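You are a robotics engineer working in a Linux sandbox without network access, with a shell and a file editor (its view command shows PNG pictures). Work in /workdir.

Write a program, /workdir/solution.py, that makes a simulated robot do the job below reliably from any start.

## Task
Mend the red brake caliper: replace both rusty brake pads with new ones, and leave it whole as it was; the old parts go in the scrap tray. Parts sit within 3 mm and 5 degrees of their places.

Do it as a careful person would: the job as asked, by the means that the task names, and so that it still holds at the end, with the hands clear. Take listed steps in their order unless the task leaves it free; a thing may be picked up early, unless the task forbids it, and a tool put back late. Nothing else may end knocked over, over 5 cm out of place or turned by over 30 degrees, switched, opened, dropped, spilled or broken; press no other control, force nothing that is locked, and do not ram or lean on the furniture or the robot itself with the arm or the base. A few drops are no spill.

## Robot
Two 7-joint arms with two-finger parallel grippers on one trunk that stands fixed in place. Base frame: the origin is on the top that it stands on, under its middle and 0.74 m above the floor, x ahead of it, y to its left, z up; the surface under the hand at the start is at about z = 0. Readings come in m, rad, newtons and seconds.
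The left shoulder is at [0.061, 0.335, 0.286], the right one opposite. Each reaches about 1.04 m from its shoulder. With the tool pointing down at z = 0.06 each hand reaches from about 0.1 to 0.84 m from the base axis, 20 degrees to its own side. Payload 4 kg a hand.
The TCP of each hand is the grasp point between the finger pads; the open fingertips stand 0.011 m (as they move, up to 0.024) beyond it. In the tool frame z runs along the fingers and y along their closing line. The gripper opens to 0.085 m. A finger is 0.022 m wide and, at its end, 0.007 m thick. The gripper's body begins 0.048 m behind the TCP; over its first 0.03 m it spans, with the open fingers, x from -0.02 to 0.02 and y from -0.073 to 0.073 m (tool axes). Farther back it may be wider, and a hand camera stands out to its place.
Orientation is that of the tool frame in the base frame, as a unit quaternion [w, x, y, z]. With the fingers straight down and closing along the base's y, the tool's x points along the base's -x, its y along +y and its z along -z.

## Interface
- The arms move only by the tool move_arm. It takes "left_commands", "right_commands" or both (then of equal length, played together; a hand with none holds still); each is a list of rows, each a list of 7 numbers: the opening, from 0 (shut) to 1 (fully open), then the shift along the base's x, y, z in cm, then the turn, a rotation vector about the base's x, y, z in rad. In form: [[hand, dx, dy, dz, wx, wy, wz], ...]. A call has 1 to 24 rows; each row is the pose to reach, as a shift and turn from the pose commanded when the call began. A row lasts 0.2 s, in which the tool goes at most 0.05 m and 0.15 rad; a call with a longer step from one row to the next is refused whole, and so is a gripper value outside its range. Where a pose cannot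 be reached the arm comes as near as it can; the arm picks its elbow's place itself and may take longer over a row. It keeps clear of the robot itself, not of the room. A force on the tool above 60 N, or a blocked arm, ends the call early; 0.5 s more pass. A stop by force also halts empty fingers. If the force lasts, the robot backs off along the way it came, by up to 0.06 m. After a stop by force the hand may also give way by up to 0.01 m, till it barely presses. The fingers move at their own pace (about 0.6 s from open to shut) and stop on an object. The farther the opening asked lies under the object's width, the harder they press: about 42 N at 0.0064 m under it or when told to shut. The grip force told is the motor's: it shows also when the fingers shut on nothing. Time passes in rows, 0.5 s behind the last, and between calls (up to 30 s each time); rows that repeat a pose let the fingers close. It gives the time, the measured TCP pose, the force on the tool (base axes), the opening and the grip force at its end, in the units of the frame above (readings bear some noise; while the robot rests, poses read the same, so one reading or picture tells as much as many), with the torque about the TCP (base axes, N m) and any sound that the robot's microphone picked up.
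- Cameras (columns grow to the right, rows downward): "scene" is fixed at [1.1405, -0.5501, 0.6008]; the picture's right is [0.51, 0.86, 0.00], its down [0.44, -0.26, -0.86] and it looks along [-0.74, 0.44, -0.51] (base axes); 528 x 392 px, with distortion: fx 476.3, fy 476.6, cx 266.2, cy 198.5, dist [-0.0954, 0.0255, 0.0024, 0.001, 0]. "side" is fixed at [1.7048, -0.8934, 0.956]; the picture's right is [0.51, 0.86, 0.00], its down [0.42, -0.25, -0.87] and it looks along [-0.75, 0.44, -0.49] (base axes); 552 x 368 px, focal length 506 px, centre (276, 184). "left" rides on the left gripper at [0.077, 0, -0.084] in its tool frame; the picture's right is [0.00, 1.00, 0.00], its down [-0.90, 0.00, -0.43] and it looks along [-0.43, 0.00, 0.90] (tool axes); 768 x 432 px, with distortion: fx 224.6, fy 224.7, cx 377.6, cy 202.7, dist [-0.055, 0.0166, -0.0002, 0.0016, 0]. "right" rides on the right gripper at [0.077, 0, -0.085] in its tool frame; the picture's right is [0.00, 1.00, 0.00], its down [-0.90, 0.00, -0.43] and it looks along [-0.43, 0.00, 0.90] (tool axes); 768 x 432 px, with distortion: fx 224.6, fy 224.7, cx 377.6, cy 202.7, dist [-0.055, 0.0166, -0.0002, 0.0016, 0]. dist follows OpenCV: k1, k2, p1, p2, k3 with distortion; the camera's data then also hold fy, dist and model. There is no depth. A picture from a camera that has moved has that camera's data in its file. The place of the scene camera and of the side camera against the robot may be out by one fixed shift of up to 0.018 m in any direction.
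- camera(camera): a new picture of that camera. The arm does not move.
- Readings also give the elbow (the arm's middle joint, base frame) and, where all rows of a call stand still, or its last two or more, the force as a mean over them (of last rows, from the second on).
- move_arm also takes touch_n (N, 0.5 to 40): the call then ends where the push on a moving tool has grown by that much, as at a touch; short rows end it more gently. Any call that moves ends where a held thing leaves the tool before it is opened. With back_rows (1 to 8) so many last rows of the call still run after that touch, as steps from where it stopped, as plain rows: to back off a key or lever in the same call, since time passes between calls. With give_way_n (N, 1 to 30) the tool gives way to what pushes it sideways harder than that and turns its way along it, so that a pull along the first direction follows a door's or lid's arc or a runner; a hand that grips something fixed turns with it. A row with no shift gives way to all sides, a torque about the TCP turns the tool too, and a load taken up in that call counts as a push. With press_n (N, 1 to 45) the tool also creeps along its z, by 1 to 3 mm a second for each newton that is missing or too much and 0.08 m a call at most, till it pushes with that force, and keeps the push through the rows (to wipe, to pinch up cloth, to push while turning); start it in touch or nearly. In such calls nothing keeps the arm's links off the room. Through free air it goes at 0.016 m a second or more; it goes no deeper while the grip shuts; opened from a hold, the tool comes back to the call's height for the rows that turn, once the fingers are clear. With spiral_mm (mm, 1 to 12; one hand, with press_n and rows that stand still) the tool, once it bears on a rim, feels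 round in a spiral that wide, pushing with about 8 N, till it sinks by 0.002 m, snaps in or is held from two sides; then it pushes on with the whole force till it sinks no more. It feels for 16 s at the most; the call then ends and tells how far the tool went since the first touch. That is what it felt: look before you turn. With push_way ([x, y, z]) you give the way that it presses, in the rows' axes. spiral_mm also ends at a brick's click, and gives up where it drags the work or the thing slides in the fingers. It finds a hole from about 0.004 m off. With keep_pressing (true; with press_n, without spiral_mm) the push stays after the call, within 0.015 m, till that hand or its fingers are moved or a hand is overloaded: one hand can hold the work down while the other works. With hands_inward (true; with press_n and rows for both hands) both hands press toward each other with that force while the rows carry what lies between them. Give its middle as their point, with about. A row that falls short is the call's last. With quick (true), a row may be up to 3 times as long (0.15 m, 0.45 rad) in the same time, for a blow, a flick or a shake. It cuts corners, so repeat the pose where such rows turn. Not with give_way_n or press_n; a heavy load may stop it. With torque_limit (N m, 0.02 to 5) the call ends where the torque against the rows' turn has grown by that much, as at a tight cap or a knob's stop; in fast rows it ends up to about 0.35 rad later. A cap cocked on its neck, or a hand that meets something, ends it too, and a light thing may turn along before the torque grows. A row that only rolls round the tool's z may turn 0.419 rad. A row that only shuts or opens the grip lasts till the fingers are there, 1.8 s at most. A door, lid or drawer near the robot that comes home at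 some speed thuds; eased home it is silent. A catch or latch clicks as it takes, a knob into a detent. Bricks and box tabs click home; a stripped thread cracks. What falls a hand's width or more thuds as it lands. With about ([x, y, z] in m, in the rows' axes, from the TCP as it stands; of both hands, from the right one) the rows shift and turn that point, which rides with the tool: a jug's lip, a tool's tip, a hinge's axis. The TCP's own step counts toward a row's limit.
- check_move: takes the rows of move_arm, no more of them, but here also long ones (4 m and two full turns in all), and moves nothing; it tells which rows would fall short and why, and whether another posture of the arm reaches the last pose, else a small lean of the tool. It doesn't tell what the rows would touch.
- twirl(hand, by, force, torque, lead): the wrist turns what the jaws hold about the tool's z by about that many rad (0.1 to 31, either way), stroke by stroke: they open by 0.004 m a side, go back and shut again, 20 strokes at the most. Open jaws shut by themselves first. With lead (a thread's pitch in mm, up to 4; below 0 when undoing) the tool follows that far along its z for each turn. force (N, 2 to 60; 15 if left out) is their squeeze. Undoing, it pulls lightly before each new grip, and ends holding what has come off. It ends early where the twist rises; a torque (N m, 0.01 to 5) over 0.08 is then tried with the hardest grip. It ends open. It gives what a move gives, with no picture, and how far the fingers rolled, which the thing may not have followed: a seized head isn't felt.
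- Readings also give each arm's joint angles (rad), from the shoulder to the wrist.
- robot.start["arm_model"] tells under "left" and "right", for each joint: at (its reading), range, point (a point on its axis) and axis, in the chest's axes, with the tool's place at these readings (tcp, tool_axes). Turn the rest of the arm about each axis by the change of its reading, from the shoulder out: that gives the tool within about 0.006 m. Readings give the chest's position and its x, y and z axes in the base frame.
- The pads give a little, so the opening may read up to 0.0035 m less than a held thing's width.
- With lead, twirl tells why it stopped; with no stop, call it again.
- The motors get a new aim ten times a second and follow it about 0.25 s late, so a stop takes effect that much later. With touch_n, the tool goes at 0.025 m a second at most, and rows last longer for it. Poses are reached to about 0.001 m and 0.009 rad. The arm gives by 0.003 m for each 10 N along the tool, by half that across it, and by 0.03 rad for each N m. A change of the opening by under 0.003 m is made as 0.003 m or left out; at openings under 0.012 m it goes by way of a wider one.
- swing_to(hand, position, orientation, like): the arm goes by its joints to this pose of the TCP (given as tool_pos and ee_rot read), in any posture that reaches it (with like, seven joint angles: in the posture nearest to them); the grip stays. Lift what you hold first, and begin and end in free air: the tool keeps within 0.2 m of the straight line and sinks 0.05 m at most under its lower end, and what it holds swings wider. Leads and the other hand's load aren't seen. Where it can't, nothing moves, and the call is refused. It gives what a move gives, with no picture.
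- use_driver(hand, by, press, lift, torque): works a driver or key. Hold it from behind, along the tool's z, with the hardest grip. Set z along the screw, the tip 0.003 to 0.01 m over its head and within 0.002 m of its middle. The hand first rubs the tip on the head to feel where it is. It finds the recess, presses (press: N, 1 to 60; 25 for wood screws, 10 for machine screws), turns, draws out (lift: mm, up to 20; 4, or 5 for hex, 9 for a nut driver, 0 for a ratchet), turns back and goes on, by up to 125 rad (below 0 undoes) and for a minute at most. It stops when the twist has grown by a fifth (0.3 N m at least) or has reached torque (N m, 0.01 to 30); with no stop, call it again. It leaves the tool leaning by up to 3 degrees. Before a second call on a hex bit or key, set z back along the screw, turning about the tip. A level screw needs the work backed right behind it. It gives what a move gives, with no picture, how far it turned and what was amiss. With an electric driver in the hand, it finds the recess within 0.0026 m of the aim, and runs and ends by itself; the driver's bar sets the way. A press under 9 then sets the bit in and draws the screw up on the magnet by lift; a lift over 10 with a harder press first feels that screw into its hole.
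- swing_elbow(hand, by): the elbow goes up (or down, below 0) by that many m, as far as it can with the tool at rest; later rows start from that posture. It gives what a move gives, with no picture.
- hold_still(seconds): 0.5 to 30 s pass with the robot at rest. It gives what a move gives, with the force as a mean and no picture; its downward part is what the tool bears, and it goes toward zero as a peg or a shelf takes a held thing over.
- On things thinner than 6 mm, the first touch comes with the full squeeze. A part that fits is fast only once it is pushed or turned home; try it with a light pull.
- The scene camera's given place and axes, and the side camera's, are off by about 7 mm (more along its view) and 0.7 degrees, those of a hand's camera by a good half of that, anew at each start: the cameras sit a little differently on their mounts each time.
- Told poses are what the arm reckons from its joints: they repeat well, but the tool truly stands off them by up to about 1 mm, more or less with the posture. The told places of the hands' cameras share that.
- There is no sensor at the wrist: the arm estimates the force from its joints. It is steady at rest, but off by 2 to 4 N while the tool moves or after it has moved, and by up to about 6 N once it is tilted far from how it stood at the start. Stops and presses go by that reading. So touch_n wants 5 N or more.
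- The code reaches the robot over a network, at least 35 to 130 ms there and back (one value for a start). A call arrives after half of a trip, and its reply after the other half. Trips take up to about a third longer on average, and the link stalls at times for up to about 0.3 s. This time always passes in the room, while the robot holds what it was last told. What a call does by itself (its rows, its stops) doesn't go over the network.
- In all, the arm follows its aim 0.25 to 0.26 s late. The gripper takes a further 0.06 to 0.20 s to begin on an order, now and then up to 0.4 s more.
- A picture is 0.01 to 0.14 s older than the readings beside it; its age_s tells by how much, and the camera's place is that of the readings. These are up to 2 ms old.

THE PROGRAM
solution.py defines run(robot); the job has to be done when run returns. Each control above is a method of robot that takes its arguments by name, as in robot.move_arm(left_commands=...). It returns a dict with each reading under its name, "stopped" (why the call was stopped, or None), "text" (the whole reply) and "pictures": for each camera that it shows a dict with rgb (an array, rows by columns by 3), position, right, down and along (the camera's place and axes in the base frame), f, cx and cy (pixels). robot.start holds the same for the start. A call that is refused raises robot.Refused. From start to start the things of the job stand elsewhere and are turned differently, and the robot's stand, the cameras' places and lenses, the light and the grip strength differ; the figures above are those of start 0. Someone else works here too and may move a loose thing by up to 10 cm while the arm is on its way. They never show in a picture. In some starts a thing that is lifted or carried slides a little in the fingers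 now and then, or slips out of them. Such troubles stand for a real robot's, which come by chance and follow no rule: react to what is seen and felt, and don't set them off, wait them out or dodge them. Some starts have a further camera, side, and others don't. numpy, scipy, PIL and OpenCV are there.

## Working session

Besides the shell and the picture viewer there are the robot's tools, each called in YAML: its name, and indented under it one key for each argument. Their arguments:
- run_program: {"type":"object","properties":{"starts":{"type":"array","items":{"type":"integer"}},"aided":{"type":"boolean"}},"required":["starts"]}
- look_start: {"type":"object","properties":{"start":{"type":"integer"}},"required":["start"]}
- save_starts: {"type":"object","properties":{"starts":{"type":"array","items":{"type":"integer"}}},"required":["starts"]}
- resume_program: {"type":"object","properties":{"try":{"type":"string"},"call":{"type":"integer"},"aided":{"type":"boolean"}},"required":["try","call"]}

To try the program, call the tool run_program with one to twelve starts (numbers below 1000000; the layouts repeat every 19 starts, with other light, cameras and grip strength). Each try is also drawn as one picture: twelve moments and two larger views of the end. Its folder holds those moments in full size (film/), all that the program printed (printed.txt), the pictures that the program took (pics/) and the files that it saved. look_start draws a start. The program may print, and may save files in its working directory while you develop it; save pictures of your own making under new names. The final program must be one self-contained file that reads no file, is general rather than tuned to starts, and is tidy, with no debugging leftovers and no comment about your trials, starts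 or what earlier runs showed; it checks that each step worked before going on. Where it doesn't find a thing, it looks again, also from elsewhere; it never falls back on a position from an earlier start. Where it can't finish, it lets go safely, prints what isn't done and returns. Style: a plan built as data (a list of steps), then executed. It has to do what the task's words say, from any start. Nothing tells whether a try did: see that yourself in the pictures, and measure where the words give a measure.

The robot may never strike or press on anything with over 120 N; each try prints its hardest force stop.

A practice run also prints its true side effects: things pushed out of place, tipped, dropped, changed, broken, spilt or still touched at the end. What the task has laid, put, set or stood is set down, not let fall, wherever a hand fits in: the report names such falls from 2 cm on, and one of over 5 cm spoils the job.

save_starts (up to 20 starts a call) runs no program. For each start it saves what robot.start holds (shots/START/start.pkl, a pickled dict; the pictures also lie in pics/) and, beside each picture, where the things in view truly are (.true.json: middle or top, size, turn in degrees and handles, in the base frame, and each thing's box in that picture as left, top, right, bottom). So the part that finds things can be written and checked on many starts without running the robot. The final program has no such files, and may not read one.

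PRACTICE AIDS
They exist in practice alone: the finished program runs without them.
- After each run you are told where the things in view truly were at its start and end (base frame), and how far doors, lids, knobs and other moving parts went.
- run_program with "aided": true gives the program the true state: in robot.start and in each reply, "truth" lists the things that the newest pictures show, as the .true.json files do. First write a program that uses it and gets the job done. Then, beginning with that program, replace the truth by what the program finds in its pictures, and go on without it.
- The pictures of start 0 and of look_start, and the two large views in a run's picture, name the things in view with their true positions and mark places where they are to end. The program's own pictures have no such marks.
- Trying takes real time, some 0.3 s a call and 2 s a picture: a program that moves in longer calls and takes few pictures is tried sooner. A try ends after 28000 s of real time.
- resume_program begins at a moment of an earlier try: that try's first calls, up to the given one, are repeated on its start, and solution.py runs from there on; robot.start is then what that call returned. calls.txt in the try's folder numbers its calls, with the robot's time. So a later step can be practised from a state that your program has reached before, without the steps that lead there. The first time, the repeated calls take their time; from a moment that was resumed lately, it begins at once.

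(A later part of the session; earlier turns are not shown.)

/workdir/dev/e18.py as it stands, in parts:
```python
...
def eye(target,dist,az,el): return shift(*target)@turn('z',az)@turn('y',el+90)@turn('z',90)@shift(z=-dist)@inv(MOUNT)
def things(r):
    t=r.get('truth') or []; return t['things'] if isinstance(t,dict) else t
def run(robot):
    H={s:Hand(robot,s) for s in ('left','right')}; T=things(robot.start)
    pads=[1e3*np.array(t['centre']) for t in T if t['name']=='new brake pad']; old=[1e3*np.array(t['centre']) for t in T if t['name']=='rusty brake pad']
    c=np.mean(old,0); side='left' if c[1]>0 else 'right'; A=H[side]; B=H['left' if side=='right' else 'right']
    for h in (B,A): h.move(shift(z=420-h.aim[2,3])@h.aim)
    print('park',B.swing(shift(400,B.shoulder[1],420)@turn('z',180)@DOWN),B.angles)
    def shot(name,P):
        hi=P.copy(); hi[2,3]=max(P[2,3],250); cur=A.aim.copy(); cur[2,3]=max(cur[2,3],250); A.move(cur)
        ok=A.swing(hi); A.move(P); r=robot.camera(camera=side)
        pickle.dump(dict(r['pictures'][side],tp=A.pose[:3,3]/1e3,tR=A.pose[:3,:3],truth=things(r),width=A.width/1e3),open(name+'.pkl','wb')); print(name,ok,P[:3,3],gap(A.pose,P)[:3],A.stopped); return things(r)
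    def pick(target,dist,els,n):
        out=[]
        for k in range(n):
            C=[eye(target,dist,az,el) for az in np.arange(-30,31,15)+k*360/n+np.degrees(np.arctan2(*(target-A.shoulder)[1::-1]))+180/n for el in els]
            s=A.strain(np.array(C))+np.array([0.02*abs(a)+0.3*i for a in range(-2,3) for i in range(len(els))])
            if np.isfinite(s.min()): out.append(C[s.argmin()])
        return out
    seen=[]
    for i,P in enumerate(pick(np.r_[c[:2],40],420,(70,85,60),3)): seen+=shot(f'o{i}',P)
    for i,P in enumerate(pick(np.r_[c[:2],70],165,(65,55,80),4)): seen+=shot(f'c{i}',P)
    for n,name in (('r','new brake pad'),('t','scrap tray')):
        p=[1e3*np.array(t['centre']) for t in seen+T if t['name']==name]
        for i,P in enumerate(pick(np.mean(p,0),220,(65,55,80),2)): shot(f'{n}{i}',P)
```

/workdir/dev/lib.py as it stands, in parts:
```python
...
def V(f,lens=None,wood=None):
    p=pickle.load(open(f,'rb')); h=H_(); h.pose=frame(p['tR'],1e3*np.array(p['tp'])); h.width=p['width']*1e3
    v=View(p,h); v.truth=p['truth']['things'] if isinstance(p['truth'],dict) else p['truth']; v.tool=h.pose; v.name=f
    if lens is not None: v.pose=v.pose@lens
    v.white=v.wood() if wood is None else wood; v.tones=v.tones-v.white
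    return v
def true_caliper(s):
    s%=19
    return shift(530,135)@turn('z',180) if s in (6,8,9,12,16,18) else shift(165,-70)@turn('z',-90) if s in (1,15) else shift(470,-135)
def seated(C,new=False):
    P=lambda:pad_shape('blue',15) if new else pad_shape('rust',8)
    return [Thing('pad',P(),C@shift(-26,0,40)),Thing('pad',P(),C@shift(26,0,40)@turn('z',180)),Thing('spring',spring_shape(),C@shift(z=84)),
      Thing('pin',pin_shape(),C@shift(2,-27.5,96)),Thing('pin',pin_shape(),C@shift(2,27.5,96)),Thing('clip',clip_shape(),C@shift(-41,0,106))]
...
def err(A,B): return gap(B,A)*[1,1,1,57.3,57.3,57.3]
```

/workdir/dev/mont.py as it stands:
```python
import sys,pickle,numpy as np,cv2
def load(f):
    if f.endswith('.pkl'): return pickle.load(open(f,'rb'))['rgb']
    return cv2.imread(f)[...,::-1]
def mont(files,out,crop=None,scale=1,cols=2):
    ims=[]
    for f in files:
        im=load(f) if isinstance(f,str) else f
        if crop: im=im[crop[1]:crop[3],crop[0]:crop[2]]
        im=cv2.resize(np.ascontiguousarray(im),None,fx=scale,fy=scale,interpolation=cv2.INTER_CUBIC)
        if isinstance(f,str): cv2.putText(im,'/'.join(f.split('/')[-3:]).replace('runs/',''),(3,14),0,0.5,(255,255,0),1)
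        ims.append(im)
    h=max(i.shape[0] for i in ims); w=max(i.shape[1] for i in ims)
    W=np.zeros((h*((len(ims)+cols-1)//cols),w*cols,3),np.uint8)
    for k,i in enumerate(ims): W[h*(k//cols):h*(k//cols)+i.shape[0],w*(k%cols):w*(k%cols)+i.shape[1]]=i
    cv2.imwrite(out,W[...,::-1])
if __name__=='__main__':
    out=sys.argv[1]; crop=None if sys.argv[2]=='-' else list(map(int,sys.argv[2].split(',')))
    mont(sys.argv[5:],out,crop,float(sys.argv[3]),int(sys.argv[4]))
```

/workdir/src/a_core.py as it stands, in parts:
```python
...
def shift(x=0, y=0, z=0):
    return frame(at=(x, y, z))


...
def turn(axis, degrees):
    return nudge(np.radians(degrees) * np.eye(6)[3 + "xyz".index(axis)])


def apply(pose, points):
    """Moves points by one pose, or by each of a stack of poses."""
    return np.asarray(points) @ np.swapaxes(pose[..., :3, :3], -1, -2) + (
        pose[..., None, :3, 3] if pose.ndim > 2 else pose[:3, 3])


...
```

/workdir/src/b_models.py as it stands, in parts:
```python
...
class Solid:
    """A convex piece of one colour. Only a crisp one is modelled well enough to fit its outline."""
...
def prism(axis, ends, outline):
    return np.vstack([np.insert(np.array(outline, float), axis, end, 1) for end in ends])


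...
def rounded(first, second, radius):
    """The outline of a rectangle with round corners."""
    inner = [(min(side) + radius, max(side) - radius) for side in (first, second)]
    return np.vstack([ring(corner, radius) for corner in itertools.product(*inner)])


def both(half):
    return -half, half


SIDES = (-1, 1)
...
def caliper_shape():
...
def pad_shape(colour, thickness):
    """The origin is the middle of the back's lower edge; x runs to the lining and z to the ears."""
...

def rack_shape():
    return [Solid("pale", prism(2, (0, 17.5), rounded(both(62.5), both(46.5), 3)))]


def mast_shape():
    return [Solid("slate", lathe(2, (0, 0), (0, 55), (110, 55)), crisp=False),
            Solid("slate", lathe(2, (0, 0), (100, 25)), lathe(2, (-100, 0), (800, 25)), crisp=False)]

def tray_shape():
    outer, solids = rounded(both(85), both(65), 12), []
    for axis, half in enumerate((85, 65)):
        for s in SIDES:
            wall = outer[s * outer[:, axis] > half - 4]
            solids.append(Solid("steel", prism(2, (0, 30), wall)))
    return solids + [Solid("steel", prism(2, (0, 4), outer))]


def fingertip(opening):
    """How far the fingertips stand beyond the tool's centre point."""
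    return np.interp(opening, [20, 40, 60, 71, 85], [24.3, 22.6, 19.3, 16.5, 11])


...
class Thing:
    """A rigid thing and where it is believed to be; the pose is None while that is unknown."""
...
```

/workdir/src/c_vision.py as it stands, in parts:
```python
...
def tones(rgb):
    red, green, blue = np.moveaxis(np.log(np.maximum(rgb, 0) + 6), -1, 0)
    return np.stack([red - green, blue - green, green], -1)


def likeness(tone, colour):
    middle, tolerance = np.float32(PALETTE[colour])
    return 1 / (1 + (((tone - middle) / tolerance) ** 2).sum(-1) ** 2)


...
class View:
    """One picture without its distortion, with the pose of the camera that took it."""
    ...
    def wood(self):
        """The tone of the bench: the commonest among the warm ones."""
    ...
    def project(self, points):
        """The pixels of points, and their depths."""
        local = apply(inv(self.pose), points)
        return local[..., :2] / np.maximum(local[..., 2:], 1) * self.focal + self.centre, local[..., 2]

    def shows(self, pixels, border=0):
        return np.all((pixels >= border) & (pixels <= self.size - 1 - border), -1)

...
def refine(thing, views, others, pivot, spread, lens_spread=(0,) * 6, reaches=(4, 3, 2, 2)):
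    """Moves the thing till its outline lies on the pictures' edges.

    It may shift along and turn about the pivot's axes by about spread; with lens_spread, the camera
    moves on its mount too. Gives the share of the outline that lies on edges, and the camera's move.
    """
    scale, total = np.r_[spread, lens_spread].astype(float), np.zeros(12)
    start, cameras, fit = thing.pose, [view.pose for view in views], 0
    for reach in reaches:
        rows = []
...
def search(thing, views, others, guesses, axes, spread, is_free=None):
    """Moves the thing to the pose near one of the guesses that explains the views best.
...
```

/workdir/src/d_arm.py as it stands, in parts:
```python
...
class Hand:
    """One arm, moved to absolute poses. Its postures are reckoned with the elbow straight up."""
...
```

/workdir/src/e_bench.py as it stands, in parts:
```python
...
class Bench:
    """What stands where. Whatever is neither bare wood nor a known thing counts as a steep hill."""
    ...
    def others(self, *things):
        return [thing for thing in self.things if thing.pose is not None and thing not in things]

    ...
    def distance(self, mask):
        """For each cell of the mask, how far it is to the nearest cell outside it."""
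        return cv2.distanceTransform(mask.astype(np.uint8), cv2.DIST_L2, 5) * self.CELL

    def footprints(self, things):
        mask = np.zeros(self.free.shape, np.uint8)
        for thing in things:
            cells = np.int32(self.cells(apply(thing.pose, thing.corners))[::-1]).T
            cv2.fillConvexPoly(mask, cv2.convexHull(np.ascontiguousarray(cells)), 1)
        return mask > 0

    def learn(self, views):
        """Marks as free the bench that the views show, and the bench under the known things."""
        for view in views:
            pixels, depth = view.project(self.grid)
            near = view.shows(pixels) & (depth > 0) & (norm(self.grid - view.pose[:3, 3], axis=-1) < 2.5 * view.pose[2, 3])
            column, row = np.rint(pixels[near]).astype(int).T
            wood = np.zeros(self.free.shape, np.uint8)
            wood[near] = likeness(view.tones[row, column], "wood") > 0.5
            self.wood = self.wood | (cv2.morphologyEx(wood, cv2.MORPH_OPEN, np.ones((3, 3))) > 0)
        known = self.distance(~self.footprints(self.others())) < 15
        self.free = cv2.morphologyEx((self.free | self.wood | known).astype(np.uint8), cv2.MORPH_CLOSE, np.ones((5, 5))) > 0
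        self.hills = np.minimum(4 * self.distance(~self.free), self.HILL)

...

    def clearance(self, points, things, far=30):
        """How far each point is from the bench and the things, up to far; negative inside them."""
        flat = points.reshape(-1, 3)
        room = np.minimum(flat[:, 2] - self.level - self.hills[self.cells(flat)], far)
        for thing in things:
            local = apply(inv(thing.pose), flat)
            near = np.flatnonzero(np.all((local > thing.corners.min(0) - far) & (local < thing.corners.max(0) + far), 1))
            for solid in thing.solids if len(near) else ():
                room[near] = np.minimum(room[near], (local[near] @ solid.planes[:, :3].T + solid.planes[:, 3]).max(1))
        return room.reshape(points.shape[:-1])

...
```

View /tmp/a.png

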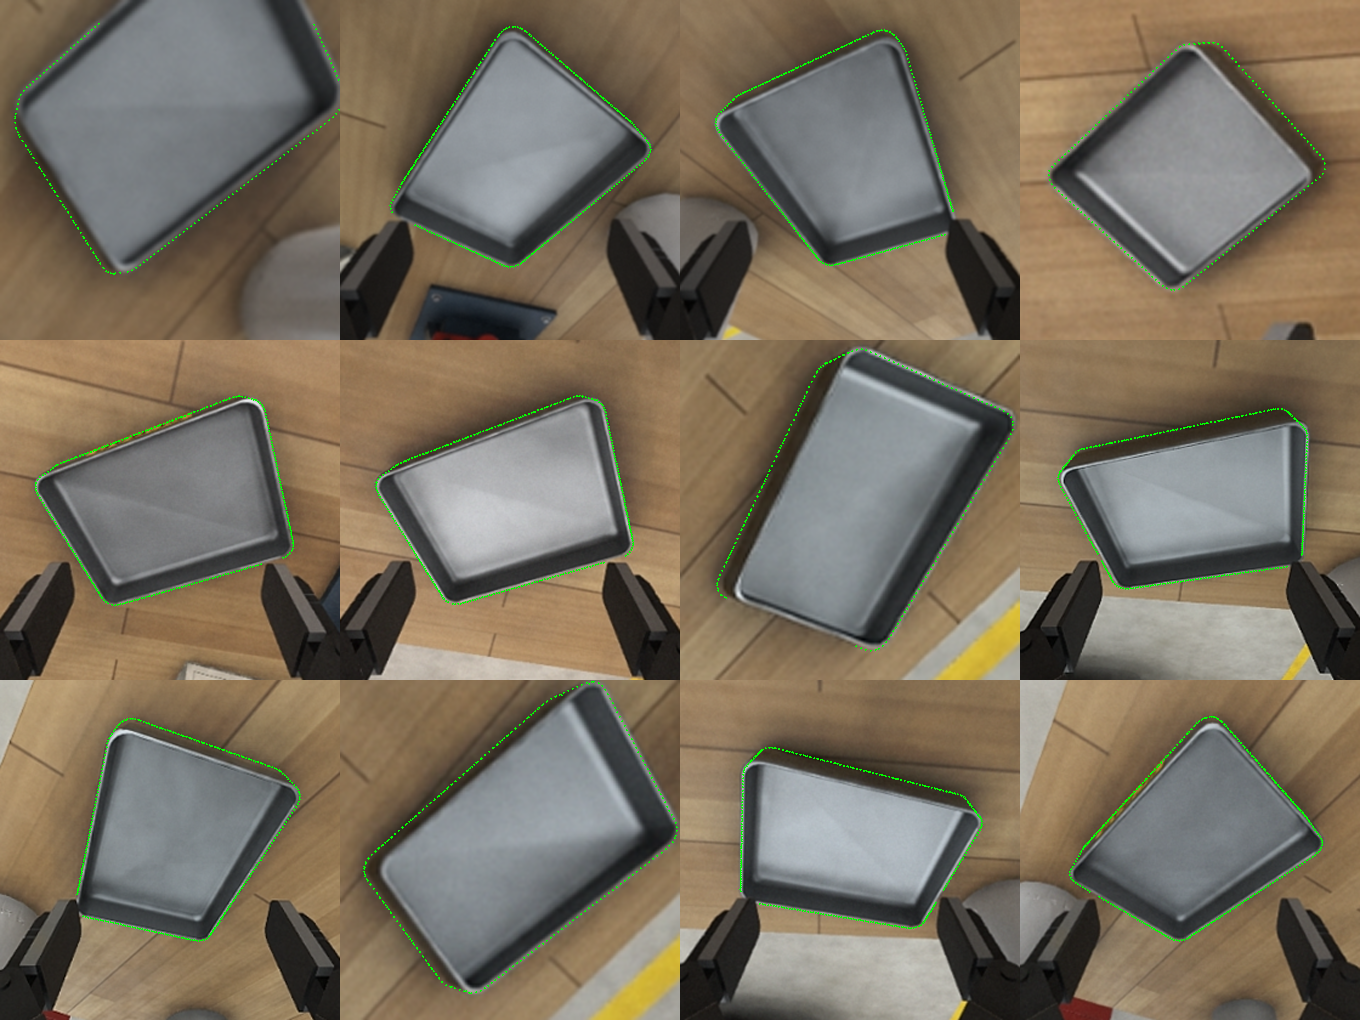

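```bash
cd /workdir; python3 - <<'E'
import re
p='src/b_models.py'; s=open(p).read()
a=s.index('def tray_shape'); b=s.index('def fingertip')
s=s[:a]+'''def tray_shape():
    """The outside of the walls mirrors the bench, so the rim is the edge to go by."""
    outer = rounded(both(85), both(65), 10)
    solids = [Solid("steel", prism(2, (0, 3), outer * 0.97), crisp=False)]
    for axis, half in enumerate((85, 65)):
        for s in SIDES:
            wall = outer[s * outer[:, axis] > half - 4]
            solids += [Solid("steel", prism(2, (29, 30), wall)), Solid("wood", prism(2, (0, 29), wall), crisp=False),
                       Solid("steel", prism(2, (0, 29), wall * 0.98), crisp=False)]
    return solids


'''+s[b:]
s=s.replace('''def rack_shape():
    return [Solid("pale", prism(2, (0, 17.5), rounded(both(62.5), both(46.5), 3)))]
''','''def rack_shape():
    return [Solid("pale", prism(2, (0, 17.5), rounded(both(62.5), both(46.5), 3)))]


RACK_SLOTS = shift(-39.5, 0, 4), shift(24.5, 0, 4)
''')
open(p,'w').write(s)
p='src/e_bench.py'; s=open(p).read()
a=s.index('    def learn'); b=s.index('    def clearance')
s=s[:a]+'''    def paint(self, view, colour, height=0):
        """Where on a level plane the view shows the colour; not a number where it shows nothing."""
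        plane = self.grid + [0, 0, height]
        pixels, depth = view.project(plane)
        near = view.shows(pixels) & (depth > 0) & (norm(plane - view.pose[:3, 3], axis=-1) < 3 * view.pose[2, 3])
        column, row = np.rint(pixels[near]).astype(int).T
        painted = np.full(self.free.shape, np.nan, np.float32)
        painted[near] = likeness(view.tones[row, column], colour)
        return painted

    def learn(self, views):
        """Marks as free the bench that the views show, and the bench under the known things."""
        for view in views:
            self.wood = self.wood | (cv2.morphologyEx(np.uint8(self.paint(view, "wood") > 0.5), cv2.MORPH_OPEN, np.ones((3, 3))) > 0)
        known = self.distance(~self.footprints(self.others())) < 15
        self.free = cv2.morphologyEx(np.uint8(self.free | self.wood | known), cv2.MORPH_CLOSE, np.ones((5, 5))) > 0
        self.hills = np.minimum(4 * self.distance(~self.free), self.HILL)

    def patches(self, thing, marks, count=3):
        """Poses at which the thing's footprint covers a patch of marks that has none around it."""
        middle, half, merits = len(self.grid) // 2, thing.corners[:, :2].max(0), []
        near = self.grid[middle - 30:middle + 31, middle - 30:middle + 31]
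        for yaw in range(0, 180, 10):
            beyond = (np.abs(apply(turn("z", -yaw), near)[..., :2]) - half).max(-1)
            inside, around = beyond < -5, (beyond > 10) & (beyond < 30)
            merits.append(cv2.filter2D(np.float32(marks), -1, inside / inside.sum() - 1.5 * around / around.sum()))
        yaws, merit = 10 * np.argmax(merits, 0), np.max(merits, 0)
        for _ in range(count):
            cell = np.unravel_index(merit.argmax(), merit.shape)
            merit[norm(self.grid - self.grid[cell], axis=-1) < 100] = -np.inf
            yield shift(*self.grid[cell][:2], self.level) @ turn("z", yaws[cell])

'''+s[b:]
open(p,'w').write(s)
E
cat > /tmp/t.py <<'E'
exec(open('/workdir/dev/lib.py').read())
L=pickle.load(open('dev/lenses.pkl','rb')); ims=[]
def joined(name,*things): return Thing(name,[Solid(s.colour,apply(t.pose,s.points),crisp=s.crisp) for t in things for s in t.solids])
def spin(pose,step): return [pose@turn('z',y) for y in range(0,360,step)]
for s in range(19):
    st=pickle.load(open(f'shots/{s}/start.pkl','rb')); t0=time.time(); o=[]
    class R: start=st
    B=Bench()
    vs=[View(st['pictures'][k],Hand(R,k) if k in('left','right') else None) for k in ('scene','left','right')]
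    for v in vs: v.tones-=v.wood()
    cal=Thing('c',caliper_shape()); red=np.nan_to_num(np.fmax.reduce([B.paint(v,'red',60) for v in vs]))
    P=list(B.patches(cal,red,1)); o+=[err(P[0],true_caliper(s))[[0,1]].round()]
    if s in L and s:
        vs=[V(f) for f in sorted(glob.glob(f'runs/019_start{s}/o?.pkl'))]
        r=search(cal,vs,[],[shift(x,y)@p for p in spin(P[0],15)[:12] for x in range(-40,41,20) for y in range(-40,41,20)],np.eye(3),(8,8,0,0,0,.15)); o+=[np.array(r),err(cal.pose,true_caliper(s))[[0,1,5]].round()]
        f,lens=refine(cal,vs,[],cal.pose,(10,10,0,0,0,.1),(4,4,8,.007,.007,.007),(8,6,4,3)); o+=[round(f,2)]
        B.things=[cal]; B.learn(vs)
        rack=joined('rack',Thing('r',rack_shape(),np.eye(4)),*[Thing('p',pad_shape('blue',15),p) for p in RACK_SLOTS])
        tray=Thing('t',tray_shape()); tt=[t for v in vs for t in v.truth if t['name']=='scrap tray'][0]
        for th,true in ((tray,shift(*1e3*np.array(tt['centre'][:2]))@turn('z',tt['yaw'])),(rack,true_caliper(s)@shift(-240,-20))):
            o.append('\n   ')
            res=[]
            for p in B.patches(th,~(B.wood|B.footprints(B.others(th)))):
                r=search(th,vs,B.others(th),spin(p,30),np.eye(3),(8,8,0,0,0,.15)); f=refine(th,vs,B.others(th),th.pose,(5,5,0,0,0,.1),reaches=(6,4,3,2))[0]
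                o+=[np.r_[r,f],err(th.pose,true)[[0,1,5]].round()]; res.append((f*r[1],th.pose))
            th.pose=max(res,key=lambda e:e[0])[1]; B.things.append(th)
    print(s,*o,round(time.time()-t0,1))
E
python3 /tmp/t.py
```

```text
0 [625. -25.] 0.3
1 [ 180. -820.] [0. 0.] [ 136. -868. -101.] 0 
    [0.47 0.87 0.53] [   4.    3. -179.] [-0.04  0.36  0.25] [-54. 280.  25.] [0.13 0.52 0.13] [-66. 507.  81.] 
    [0.25 0.65 0.49] [2. 0. 0.] [0.08 0.48 0.12] [-101. -530.  131.] [0.2  0.6  0.17] [-92. 180. -22.] 3.9
2 [625. -45.] [0.01 0.41] [623. -37. 145.] 0.22 
    [0.51 0.91 0.86] [ 6. -1.  2.] [0.13 0.53 0.17] [-457.  -38.   34.] [-0.04  0.36  0.4 ] [-223.  -53.  -36.] 
    [0.27 0.67 0.61] [-5.  3. -0.] [-0.02  0.38  0.22] [-244.  177.  -94.] [-0.28  0.12  0.34] [-474.  293. -117.] 4.1
3 [625. 185.] [-0.36  0.02] [546. 258. 124.] 0.09 
    [0.49 0.89 0.67] [  -2.    1. -180.] [-0.04  0.36  0.44] [-212.   19.   18.] [0.11 0.51 0.15] [-443.  -15.   88.] 
    [0.25 0.65 0.49] [ 0.  2. -0.] [-0.03  0.37  0.25] [-242.  177.  -91.] [0.27 0.67 0.22] [555. 392. 125.] 4.2
4 [625. 140.] [-0.35  0.04] [559. 247. 125.] 0.05 
    [0.5  0.9  0.52] [ -1.  -0. 179.] [0.13 0.53 0.1 ] [-467.    7.   33.] [-0.03  0.36  0.3 ] [-224.  -12.  152.] 
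    [0.23 0.63 0.57] [-6. -0.  0.] [-0.02  0.38  0.17] [-231.  165. -113.] [-0.27  0.13  0.24] [-465.  259.   54.] 4.2
5 [625. 145.] [-0.35  0.04] [554. 246. 121.] 0.11 
    [0.46 0.86 0.63] [-7. -1. -1.] [-0.03  0.37  0.47] [-258.   29.  -34.] [0.15 0.55 0.25] [-729.  209.  -54.] 
    [0.23 0.63 0.59] [ 3.  8. -0.] [-0.01  0.39  0.23] [-228.  185. -100.] [-0.27  0.13  0.32] [-458.  288. -127.] 4.3
6 [-5. -5.] [0.06 0.46] [ -0.  -1. 178.] 0.91 
    [0.48 0.88 0.95] [  -3.    1. -180.] [0.14 0.54 0.23] [ 498. -113.   -0.] [0.21 0.61 0.21] [-313. -216.  144.] 
    [0.29 0.69 0.88] [ 1. -1. -0.] [0.31 0.7  0.28] [-776. -509.  125.] [-0.    0.4   0.23] [-786. -155. -161.] 4.3
7 [5. 0.] [0.07 0.47] [ 2. -3.  4.] 0.9 
    [0.47 0.87 0.81] [3. 1. 0.] [0.11 0.51 0.18] [-549.    8.   72.] [0.13 0.53 0.27] [-796.  179.  -14.] 
    [0.27 0.67 0.8 ] [-1. -1.  0.] [-0.02  0.37  0.28] [-254.  180.  -87.] [-0.26  0.13  0.28] [-466.  267.   53.] 4.6
8 [5. 5.] [0.07 0.47] [-1. -2.  1.] 0.86 
    [0.49 0.89 0.81] [ -1.   1. 180.] [0.15 0.55 0.22] [ 459. -119.    1.] [0.21 0.61 0.15] [-348. -229.  147.] 
    [0.29 0.69 0.87] [ 1.  0. -0.] [0.36 0.75 0.28] [-775. -512.  125.] [0.01 0.4  0.19] [-802. -160. -166.] 4.6
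9 [10. -5.] [0.04 0.44] [-3.  1.  4.] 0.88 
    [0.49 0.89 0.7 ] [  -2.   -1. -179.] [0.15 0.55 0.2 ] [ 544. -109.   72.] [0.27 0.67 0.18] [-313. -235. -142.] 
    [0.29 0.69 0.84] [2. 2. 0.] [0.17 0.57 0.24] [-788. -511.  122.] [0.03 0.43 0.14] [-812. -157. -171.] 4.5
10 [625. 165.] [-0.34  0.04] [553. 256. 117.] 0.1 
    [0.48 0.88 0.6 ] [-2.  3.  1.] [0.12 0.52 0.13] [-518.  -27.   76.] [-0.05  0.35  0.35] [-278.   -9. -165.] 
    [0.22 0.62 0.51] [-6. -2.  0.] [-0.01  0.38  0.22] [-230.  163. -114.] [0.29 0.69 0.06] [602. 519. 130.] 4.2
11 [625. 155.] 0.3
12 [0. 5.] [0.06 0.46] [   0.   -2. -177.] 0.87 
    [0.49 0.89 0.87] [  -0.   -0. -180.] [0.15 0.55 0.16] [497. -95.  12.] [0.21 0.61 0.15] [-282. -211.  151.] 
    [0.28 0.68 0.85] [2. 1. 0.] [0.04 0.44 0.12] [-814. -153. -168.] [0.17 0.57 0.14] [-773.  200. -162.] 4.5
13 [10.  0.] 0.3
14 [-5. -5.] 0.3
15 [ 185. -890.] [0. 0.] [ 145. -930.  170.] 0 
    [0.48 0.88 0.6 ] [  1.   2. 178.] [0.12 0.52 0.23] [-64. 499.  44.] [-0.04  0.36  0.34] [-36. 266. -30.] 
    [0.21 0.6  0.61] [-1.  4.  0.] [0.1  0.5  0.22] [-104. -529.  125.] [0.19 0.59 0.24] [-90. 187.  -4.] 4.2
16 [-15.   5.] 0.3
17 [625. 145.] 0.3
18 [-15.  -5.] 0.3
```

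```bash
cd /workdir; sed -i 's/inside \/ inside.sum() - 1.5 \* around/inside \/ inside.sum() - 2 * around/' src/e_bench.py; cat > /tmp/t3.py <<'E'
exec(open('/workdir/dev/lib.py').read())
for s in range(19):
    st=pickle.load(open(f'shots/{s}/start.pkl','rb')); t0=time.time(); o=[]
    class R: start=st
    B=Bench(); cal=Thing('c',caliper_shape())
    for keys in (('scene',),('scene','left','right'),('side',)):
        if keys[0] not in st['pictures']: continue
        vs=[View(st['pictures'][k],Hand(R,k) if k in('left','right') else None) for k in keys]
        for v in vs: v.tones-=v.wood()
        red=np.nan_to_num(np.fmax.reduce([B.paint(v,'red',60) for v in vs]),nan=1)
        o+=[err(p,true_caliper(s))[[0,1]].round() for p in B.patches(cal,red,2)]+['|']
    print(s,*o)
E
python3 /tmp/t3.py
```

```text
0 [-20.  15.] [200. 210.] | [625. -25.] [-20.  10.] | [5. 0.] [ 125. -965.] |
1 [ 5. -5.] [910. 275.] | [ 5. -5.] [  570. -1020.] | [-20.  20.] [-1265.   760.] |
2 [-5.  0.] [-1570.   295.] | [625. -45.] [ 625. 1230.] | [5. 0.] [-170. -965.] |
3 [0. 5.] [-1565.   480.] | [625. 185.] [ 5. -5.] | [560.  20.] [-10. -10.] |
4 [-5. 15.] [-1230.  -965.] | [625. 140.] [0. 5.] | [10. 10.] [ 625. -955.] |
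5 [10. 15.] [-1570.   215.] | [625. 145.] [10.  5.] | [20. -5.] [-100. -950.] |
6 [ -5. -20.] [  345. -1235.] | [-5. -5.] [ 425. -530.] | [-10. -10.] [-790. -400.] |
7 [ 5. 10.] [-1570.   -45.] | [ 625. 1230.] [5. 0.] | [-1570.  1230.] [10. 10.] |
8 [-15.  -5.] [ 565. -150.] | [10.  5.] [ -85. -255.] | [-10.   5.] [385. 955.] |
9 [ 20. -10.] [-40.  70.] | [10. -5.] [ -70. -205.] | [-995.  210.] [-15. -10.] |
10 [10.  5.] [-95. 255.] | [625. 165.] [15.  5.] | [-15.  15.] [  40. -965.] |
11 [-5.  5.] [-40. 240.] | [625. 155.] [10. -5.] | [5. 0.] [-180. -965.] |
12 [-30.  -5.] [560.  30.] | [0. 5.] [ 370. -575.] | [-20.   0.] [-990.  -15.] |
13 [10. 10.] [-400. 1230.] | [ 625. 1230.] [10.  0.] | [  5. -10.] [ 615. -330.] |
14 [ -5. -10.] [-700. 1225.] | [-5. -5.] [ 625. 1230.] | [-10.  -5.] [-230. -945.] |
15 [ -5. -20.] [  -10. -1020.] | [ 185. -890.] [-15. -25.] | [ 345. -805.] [  580. -1030.] |
16 [-15.   5.] [-160. -245.] | [-15.   5.] [ 235. -515.] | [-15.   0.] [-650. -315.] |
17 [15.  0.] [-1550.  -295.] | [625. 145.] [ 10. -10.] | [ 20. -15.] [-1550.  -260.] |
18 [-50. -10.] [-820. -410.] | [  285. -1230.] [  565. -1235.] | [  0. -20.] [  555. -1115.] |
```

```bash
cd /workdir; for s in 3 4 5 7 10 11; do echo "== $s"; grep -v "^ *\(left\|right\)" runs/014_start$s/printed.txt | cut -c1-230 | head -24; done 2>/dev/null | head -120; grep -h "bench\|enter\|shove\|^p[gikl]" runs/016_start0/printed.txt | cut -c1-200
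```

```text
== 3
pad [ 0.262 -0.155  0.036] 0.0 0 grip 22.8 STOP 16.4 [ 0.2617 -0.1557  0.1523] t_finger_force: 17.0
chest position: [-0.0, -0.0002, 0.2859]
chest axes: [[1.0, 0.0, 0.0], [0.0, 1.0, 0.0], [0.0, 0.0, 1.0]]
stopped in row 4 (right hand): the held thing left the tool; the commanded pose is now the measured one [([0.198, -0.155, 0.036], 0.0, 0), ([0.262, -0.155, 0.037], 0.0, 1)]
== 4
pad [ 0.262 -0.155  0.036] 0.0 0 grip 40.6 [ 0. -1. 28.] 0 [ 0. -0. 28.] 0 [ 1. -0. 28.] 0 [ 0. -0. 28.] 0 [ 1. -1. 28.] 0 
pad [ 0.33  -0.269  0.032] 0.0 0 grip 41.3 [-0. -0. 27.] 0 [-1.  0. 27.] 0 [-0. -1. 28.] 0 [-0. -0. 27.] 0 [ 0. -0. 32.] 1 
== 5
pad [ 0.262 -0.155  0.036] 0.0 0 grip 35.6 [-0.  0. 27.] 0 [ 0. -0. 28.] 0 [ 0.  0. 28.] 0 [-0. -0. 27.] 0 [-0.  0. 28.] 0 
pad [ 0.33  -0.27   0.032] 0.0 0 grip 35.5 [-0. -0. 28.] 0 [-0.  0. 26.] 0 [-0. -0. 27.] 0 [-0.  0. 27.] 0 [-1.  0. 27.] 0 
== 7
pad [ 0.262 -0.155  0.036] 0.0 0 grip 40.2 [ 0.  0. 27.] 0 [-0. -0. 28.] 0 [-1. -0. 27.] 0 [-0. -0. 27.] 0 [-0. -0. 28.] 0 
pad [ 0.33  -0.27   0.032] 0.0 0 grip 39.8 [-1. -0. 27.] 0 [-1. -0. 27.] 0 [-1. -0. 28.] 0 [-1. -0. 27.] 0 [-1. -1. 28.] 0 
== 10
pad [ 0.262 -0.155  0.036] 0.0 0 grip 23.8 [ 0.  1. 27.] 2 [-1.  1. 28.] 2 [-1.  2. 28.] 2 [-0.  2. 27.] 2 [-0.  1. 27.] 2 
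pad [ 0.331 -0.271  0.032] 0.0 0 grip 23.5 [-1.  2. 28.] 2 [-1.  1. 28.] 2 [-1.  1. 28.] 2 [-0.  2. 27.] 2 [-0.  1. 27.] 2 
== 11
pad [ 0.262 -0.155  0.036] 0.0 0 grip 32.8 [ 1. -0. 28.] 0 [ 1.  1. 28.] 0 [-0.  1. 28.] 0 [-0.  0. 28.] 0 [ 1.  0. 28.] 0 
pad [ 0.33  -0.27   0.032] 0.0 0 grip 32.5 [ 0.  1. 27.] 0 [-0.  0. 27.] 0 [-0. -0. 27.] 1 STOP 41.0 [ 0.3296 -0.2701  0.1999] ger_force: 26.9
chest position: [0.0, 0.0001, 0.286]
chest axes: [[1.0, 0.0, 0.0], [0.0, 1.0, 0.0], [0.0, 0.0, 1.0]]
heard: thud
stopped in row 8 (right hand): the held thing left the tool; the commanded pose is now the measured one [([0.198, -0.155, 0.036], 0.0, 0), ([0.309, -0.2, 0.038], -32.0, 7)]
   bench [ 558.3 -269.5   24.2] [-3.5 -0.2  4.3] touch 
pg0 pad pin [ 555. -270.    5.] 82.0 88 [-0.004, 0.013] tool [-3.7  0.6 20.1] w 6.1000000000000005
pi0 pad pin [ 568. -162.   95.] 88.0 89 [0.088, 0.102] tool [-3.6 -0.2 21.1] w 5.6
   enter [ 559.9 -161.9  116.9] [-0.7  0.7  3.7] touch 
pk0 pad pin [ 521. -162.   96.] 91.0 90 [0.089, 0.103] tool [-3.3  1.7 69.9] w 25.9
 shove [ 4/9N 8/17N 16/15N 24/15N 31/16N 38/15N 45/16N 51/18N 54/19N 54/19N ]
pl0 pad pin [ 472. -162.   96.] 92.0 91 [0.089, 0.103] tool [-68.5   1.8  66.9] w 0.0
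   bench [ 566.3 -320.2   24.3] [-3.   1.   5.8] touch 
pg1 pad pin [ 564. -320.    4.] 82.0 88 [-0.004, 0.012] tool [-2.8  0.2 20.9] w 5.6
pi1 pad pin [ 568. -107.   95.] 89.0 90 [0.089, 0.102] tool [-2.6 -0.1 21.3] w 5.6
   enter [ 559.3 -108.   116.9] [-0.8  3.   1.6] touch 
pk1 pad pin [ 522. -108.   96.] 92.0 90 [0.089, 0.103] tool [-2.4  1.  70.9] w 25.9
 shove [ 5/7N 9/14N 17/16N 25/15N 33/16N 41/17N 49/17N 56/18N 56/22N ]
pl1 pad pin [ 472. -108.   96.] 91.0 90 [0.089, 0.103] tool [-67.2   2.   67.5] w 0.0
   bench [ 427.  -295.2  101. ] [-1.6  0.8  4.4]  ['right hand out of reach, approached as far as the arm can: row 7 (row 7: joint 1, 7 at its end (1 is at the shoulder); short by 0.004 m and 0.017 ra
```

```bash
cd /workdir; cat > /tmp/t4.py <<'E'
exec(open('/workdir/dev/lib.py').read())
for s in (1,2,3,4,5,6,7,8,9,10,12,15):
  for zs in (1,0):
    C=true_caliper(s); cal=Thing('c',caliper_shape(),C@shift(3,2)); P=seated(C); o=[]
    vs=[V(f) for f in sorted(glob.glob(f'runs/019_start{s}/o?.pkl'))]
    f,l1=refine(cal,vs,P,cal.pose,(10,10,0,0,0,.1),(4,4,8,.007,.007,.007),(8,6,4,3))
    cs=[V(f,l1) for f in sorted(glob.glob(f'runs/019_start{s}/c?.pkl'))]
    f,l2=refine(cal,vs+cs,P,cal.pose,(10,10,zs,0,0,.1),(4,4,8,.01,.01,.01),(6,4,3,2,2)); lens=l1@l2
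    o+=[round(f,2),err(cal.pose,C)[[0,1,2,5]].round(1),err(lens,np.eye(4)).round(1)]
    for k in (0,1):
        fn=f'runs/019_start{s}/r{k}.pkl'
        if not os.path.exists(fn): continue
        v=V(fn,lens); T=C@shift(-240,-20); pads=[Thing('p',pad_shape('blue',15),shift(z=cal.pose[2,3])@T@p) for p in RACK_SLOTS]; rk=Thing('r',rack_shape(),T)
        f=refine(pads[1],[v],[rk,pads[0]],pads[1].pose,(3,3,0,0,0,.05))[0]; o+=[round(f,2),err(pads[1].pose,T@RACK_SLOTS[1])[[0,1,5]].round(1)]
    print(s,*o)
E
python3 /tmp/t4.py
```

```text
1 0.72 [0.3 0.1 0.4 0.2] [2.4 0.3 0.4 0.3 0.2 0.3] 0.89 [ 1.2 -0.6  0.1] 0.85 [-0.6 -0.3  0.3]
1 0.72 [0.3 0.1 0.  0.2] [2.5 0.1 0.7 0.3 0.2 0.3] 0.89 [ 1.2 -0.6  0.1] 0.83 [-0.8 -0.3  0.3]
2 0.88 [ 0.4 -0.4  0.5 -0. ] [-0.3 -0.1  2.3  0.4  0.3 -0.4] 0.88 [ 0.9 -0.2  0.1] 0.93 [ 0.5  0.4 -0.3]
2 0.89 [ 0.4 -0.4  0.  -0. ] [-0.3 -0.3  2.7  0.4  0.3 -0.4] 0.88 [ 0.9 -0.2  0.1] 0.93 [ 0.5  0.4 -0.3]
3 0.83 [-0.5 -0.6  0.5  0.1] [ 1.   0.7 -2.4  0.   0.3 -0.1] 0.88 [-0.2 -0.9  0.2] 0.89 [-0.1 -0.8 -0.3]
3 0.83 [-0.5 -0.6  0.   0.1] [ 1.   0.5 -2.   0.   0.3 -0.1] 0.87 [-0.2 -0.9  0.2] 0.89 [-0.1 -0.8 -0.3]
4 0.78 [ 0.7 -0.6  0.5  0. ] [-0.1  3.9  3.  -0.   0.2  0.1] 0.87 [0.9 0.1 0.2] 0.87 [ 0.7  0.8 -0.4]
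4 0.78 [ 0.7 -0.6  0.   0. ] [-0.1  3.7  3.4 -0.   0.2  0.1] 0.87 [0.9 0.1 0.2] 0.86 [ 0.7  0.8 -0.4]
5 0.89 [0.  0.3 0.7 0. ] [ 2.3 -4.5 -3.7 -0.2  0.2 -0.5] 0.86 [ 0.4 -0.2  0.3] 0.85 [-0.1  0.9 -0.3]
5 0.89 [0.  0.3 0.  0. ] [ 2.3 -4.8 -3.  -0.2  0.2 -0.5] 0.86 [ 0.4 -0.2  0.3] 0.85 [-0.1  0.9 -0.3]
6 0.9 [-0.8 -0.2  0.  -0.1] [-2.4 -3.4 -5.5  0.1 -0.2 -0.1] 0.93 [-1.   0.7 -0. ] 0.93 [ 0.5  0.4 -0.2]
6 0.91 [-0.8 -0.2  0.  -0.1] [-2.4 -3.4 -5.5  0.1 -0.2 -0.1] 0.93 [-1.   0.7 -0. ] 0.93 [ 0.5  0.4 -0.2]
7 0.9 [ 0.3 -0.2  0.7  0.1] [ 4.1 -3.5 -0.7 -0.  -0.2 -0.2] 0.9 [ 0.5 -0.6  0.2] 0.91 [ 0.3  0.4 -0.3]
7 0.9 [ 0.3 -0.2  0.   0.1] [ 4.1 -3.8 -0.1 -0.1 -0.2 -0.2] 0.9 [ 0.5 -0.6  0.2] 0.92 [ 0.3  0.4 -0.3]
8 0.86 [-0.4 -0.1  0.5  0.3] [-1.4 -0.9 -1.4 -0.   0.2 -0.2] 0.91 [-0.9  0.1  0.5] 0.96 [-0.4  1.8  0.4]
8 0.86 [-0.4 -0.1  0.   0.3] [-1.4 -1.1 -1.  -0.1  0.2 -0.2] 0.91 [-0.8  0.1  0.5] 0.97 [-0.4  2.2  0.4]
9 0.85 [-0.3  0.3  0.2 -0. ] [  4.   -3.1 -12.   -0.2   0.2   0.4] 0.9 [-0.2  0.3  0.3] 0.95 [-0.5  3.2  0.1]
9 0.85 [-0.3  0.3  0.  -0. ] [  4.   -3.2 -11.9  -0.2   0.2   0.4] 0.9 [-0.1  0.4  0.3] 0.95 [-0.5  3.1  0.1]
10 0.86 [-2.4 -0.5  0.1  0.3] [ 1.4 -2.7 -1.9 -0.1 -0.2 -0.2] 0.87 [-1.6 -1.2  0.5] 0.89 [-1.7 -0.9 -0. ]
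10 0.86 [-2.4 -0.5  0.   0.3] [ 1.4 -2.7 -1.8 -0.1 -0.2 -0.2] 0.88 [-1.6 -1.2  0.4] 0.89 [-1.7 -0.9 -0. ]
12 0.83 [ 0.6 -0.1  0.4  0. ] [-2.   0.1 -7.7  0.1  0.4  0.4] 0.91 [-0.2  0.7  0. ] 0.92 [0.5 1.7 0.2]
12 0.83 [ 0.6 -0.1  0.   0. ] [-2.  -0.1 -7.3  0.1  0.4  0.4] 0.91 [-0.1  0.7 -0. ] 0.91 [0.6 1.5 0.2]
15 0.87 [-0.   0.8  0.2 -0.1] [ 1.6 -0.1 -3.9 -0.5  0.2 -0. ] 0.93 [ 0.8  0.2 -0.1] 0.92 [-1.8  0.9 -0.2]
15 0.87 [-0.   0.8  0.  -0.1] [ 1.6 -0.2 -3.7 -0.5  0.2 -0. ] 0.93 [ 0.8  0.2 -0.1] 0.92 [-1.8  0.9 -0.2]
```

```bash
cd /workdir; grep -h "^c[0-9]\|clip\|^s[45]\|^n[01]" runs/018_start0/printed.txt runs/016_start0/printed.txt | cut -c1-200; python3 - <<'E'
import pickle,numpy as np
st=pickle.load(open('shots/0/start.pkl','rb'))
print(st['arm_model']['right']['range']); print(st.keys()); print(st['pictures']['right'].keys()); print(st['text'][:1500] if 'text' in st else '')
E
head -30 runs/016_start0/calls.txt | cut -c1-200; tail -3 runs/016_start0/calls.txt | cut -c1-200
```

```text
c2 pin clip [ 428. -288.    3.] -111.0 90 [0.0, 0.006] tool [-38.4   9.2 176.4] w 0.0
c3 pin clip [ 428. -288.    3.] 160.0 90 [0.0, 0.006] tool [-4.1  0.3 30.8] w 20.0
c4 pin clip [ 438. -135.  136.] 0.0 1 [0.119, 0.154] tool [-3.3 -0.4 30.9] w 20.0
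   clip [ 409.5 -134.5  130.4] [-5.3 -1.5 21.3]  ['heard: snap']
c5 pin clip [ 429. -135.  106.] 0.0 0 [0.089, 0.123] tool [-4.2 -0.5 30.9] w 20.0
c6 pin clip [ 429. -135.  106.] 0.0 0 [0.089, 0.123] tool [ 41.4   0.2 110.8] w 33.6
n01 new brake pad [ 455. -135.  145.] 0.0 1 [0.112, 0.177] tool [-0.5 -0.5 27. ] w 14.7
n02 new brake pad [ 451. -136.   73.] 0.0 0 [0.04, 0.105] tool [-0.2 -0.4 26.8] w 14.7
n03 new brake pad [ 451. -136.   72.] 0.0 0 [0.04, 0.105] tool [  0.1  -0.  108.4] w 24.299999999999997
n11 new brake pad [ 485. -135.  145.] 180.0 0 [0.112, 0.177] tool [ 0.2 -0.3 27.1] w 14.7
n12 new brake pad [ 489. -135.   73.] 180.0 0 [0.04, 0.105] tool [-0.  -0.3 27.1] w 14.7
n13 new brake pad [ 489. -135.   72.] 180.0 0 [0.04, 0.105] tool [  0.6   0.2 107.2] w 24.299999999999997
s4 cross spring [ 468. -135.  112.] 0.0 1 [0.1, 0.124] tool [-1.2 -0.1 23.3] w 14.1
s5 cross spring [ 469. -135.   95.] 0.0 0 [0.084, 0.107] tool [-0.5  0.6 78.8] w 25.6
c2 pin clip [ 428. -288.    3.] -111.0 90 [0.0, 0.006] tool [-37.3   7.1 177.2] w 0.0
c3 pin clip [ 428. -288.    3.] -111.0 90 [0.0, 0.006] tool [-66.7  -1.2  73.5] w 0.0
c4 pin clip [ 428. -288.    3.] -111.0 90 [0.0, 0.006] tool [  71.4 -152.7  140.8] w 0.0
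   clip [420.3  17.4 255.4] [-1.6  1.6  2.8]  
c5 pin clip [ 428. -288.    3.] -111.0 90 [0.0, 0.006] tool [ 121.2 -305.9  220.8] w 0.0
c6 pin clip [ 428. -288.    3.] -111.0 90 [0.0, 0.006] tool [ 173.1 -306.5  306.9] w 33.9
[[-3.05433, 3.05433], [-2.19911, 2.19911], [-3.05433, 3.05433], [0.03491, 2.53073], [-3.05433, 3.05433], [-2.04204, 2.04204], [-3.05433, 3.05433]]
dict_keys(['stopped', 'text', 'time_s', 'left_tool_pos', 'left_ee_rot', 'left_force', 'left_moment', 'left_width', 'left_finger_force', 'left_joint angles', 'left_elbow', 'right_tool_pos', 'right_ee_rot', 'right_force', 'right_moment', 'right_width', 'right_finger_force', 'right_joint angles', 'right_elbow', 'chest position', 'chest axes', 'pictures', 'arm_model'])
dict_keys(['position', 'right', 'down', 'along', 'f', 'cx', 'cy', 'fy', 'dist', 'model', 'age_s', 'rgb'])
time_s: 0.0
left_tool_pos: [0.5379, 0.078, 0.2912]
left_ee_rot: [0.0, -0.001, 1.0, 0.0]
left_force: [0.0, 0.0, 0.0]
left_moment: [0.0, 0.0, 0.0]
left_width: 0.0851
left_finger_force: 0.0
left_joint angles: [0.25, 0.62, -0.466, 1.107, 0.265, 1.471, 2.475]
left_elbow: [0.296, 0.2759, 0.6301]
right_tool_pos: [0.37, -0.2732, 0.3567]
right_ee_rot: [0.001, 0.0, 1.0, 0.001]
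right_force: [0.0, 0.0, 0.0]
right_moment: [0.0, 0.0, 0.0]
right_width: 0.0851
right_finger_force: 0.2
right_joint angles: [2.04, -0.524, 1.243, 1.719, 0.494, 1.602, 2.314]
right_elbow: [0.1619, -0.509, 0.653]
chest position: [0.0001, 0.0, 0.2857]
chest axes: [[1.0, 0.0, 0.0], [0.0, 1.0, 0.0], [0.0, 0.0, 1.0]]
1 1.6 s move_arm
2 3.8 s move_arm
3 4.8 s move_arm
4 10.5 s swing_to
5 13.9 s move_arm
6 15.0 s move_arm
7 16.0 s move_arm
8 18.2 s move_arm
9 21.6 s move_arm
10 25.1 s move_arm
11 26.3 s move_arm
12 29.3 s move_arm
13 30.2 s move_arm
14 32.0 s move_arm
15 34.7 s move_arm
16 37.1 s move_arm
17 38.1 s move_arm
18 39.2 s move_arm
19 40.4 s move_arm
20 42.0 s move_arm
21 43.6 s move_arm
22 45.2 s move_arm
23 46.8 s move_arm
24 48.4 s move_arm
25 50.1 s move_arm
26 51.7 s move_arm
27 53.3 s move_arm
28 54.9 s move_arm
29 56.5 s move_arm
30 58.1 s move_arm
451 607.1 s move_arm
452 608.5 s move_arm
453 608.5 s camera
```

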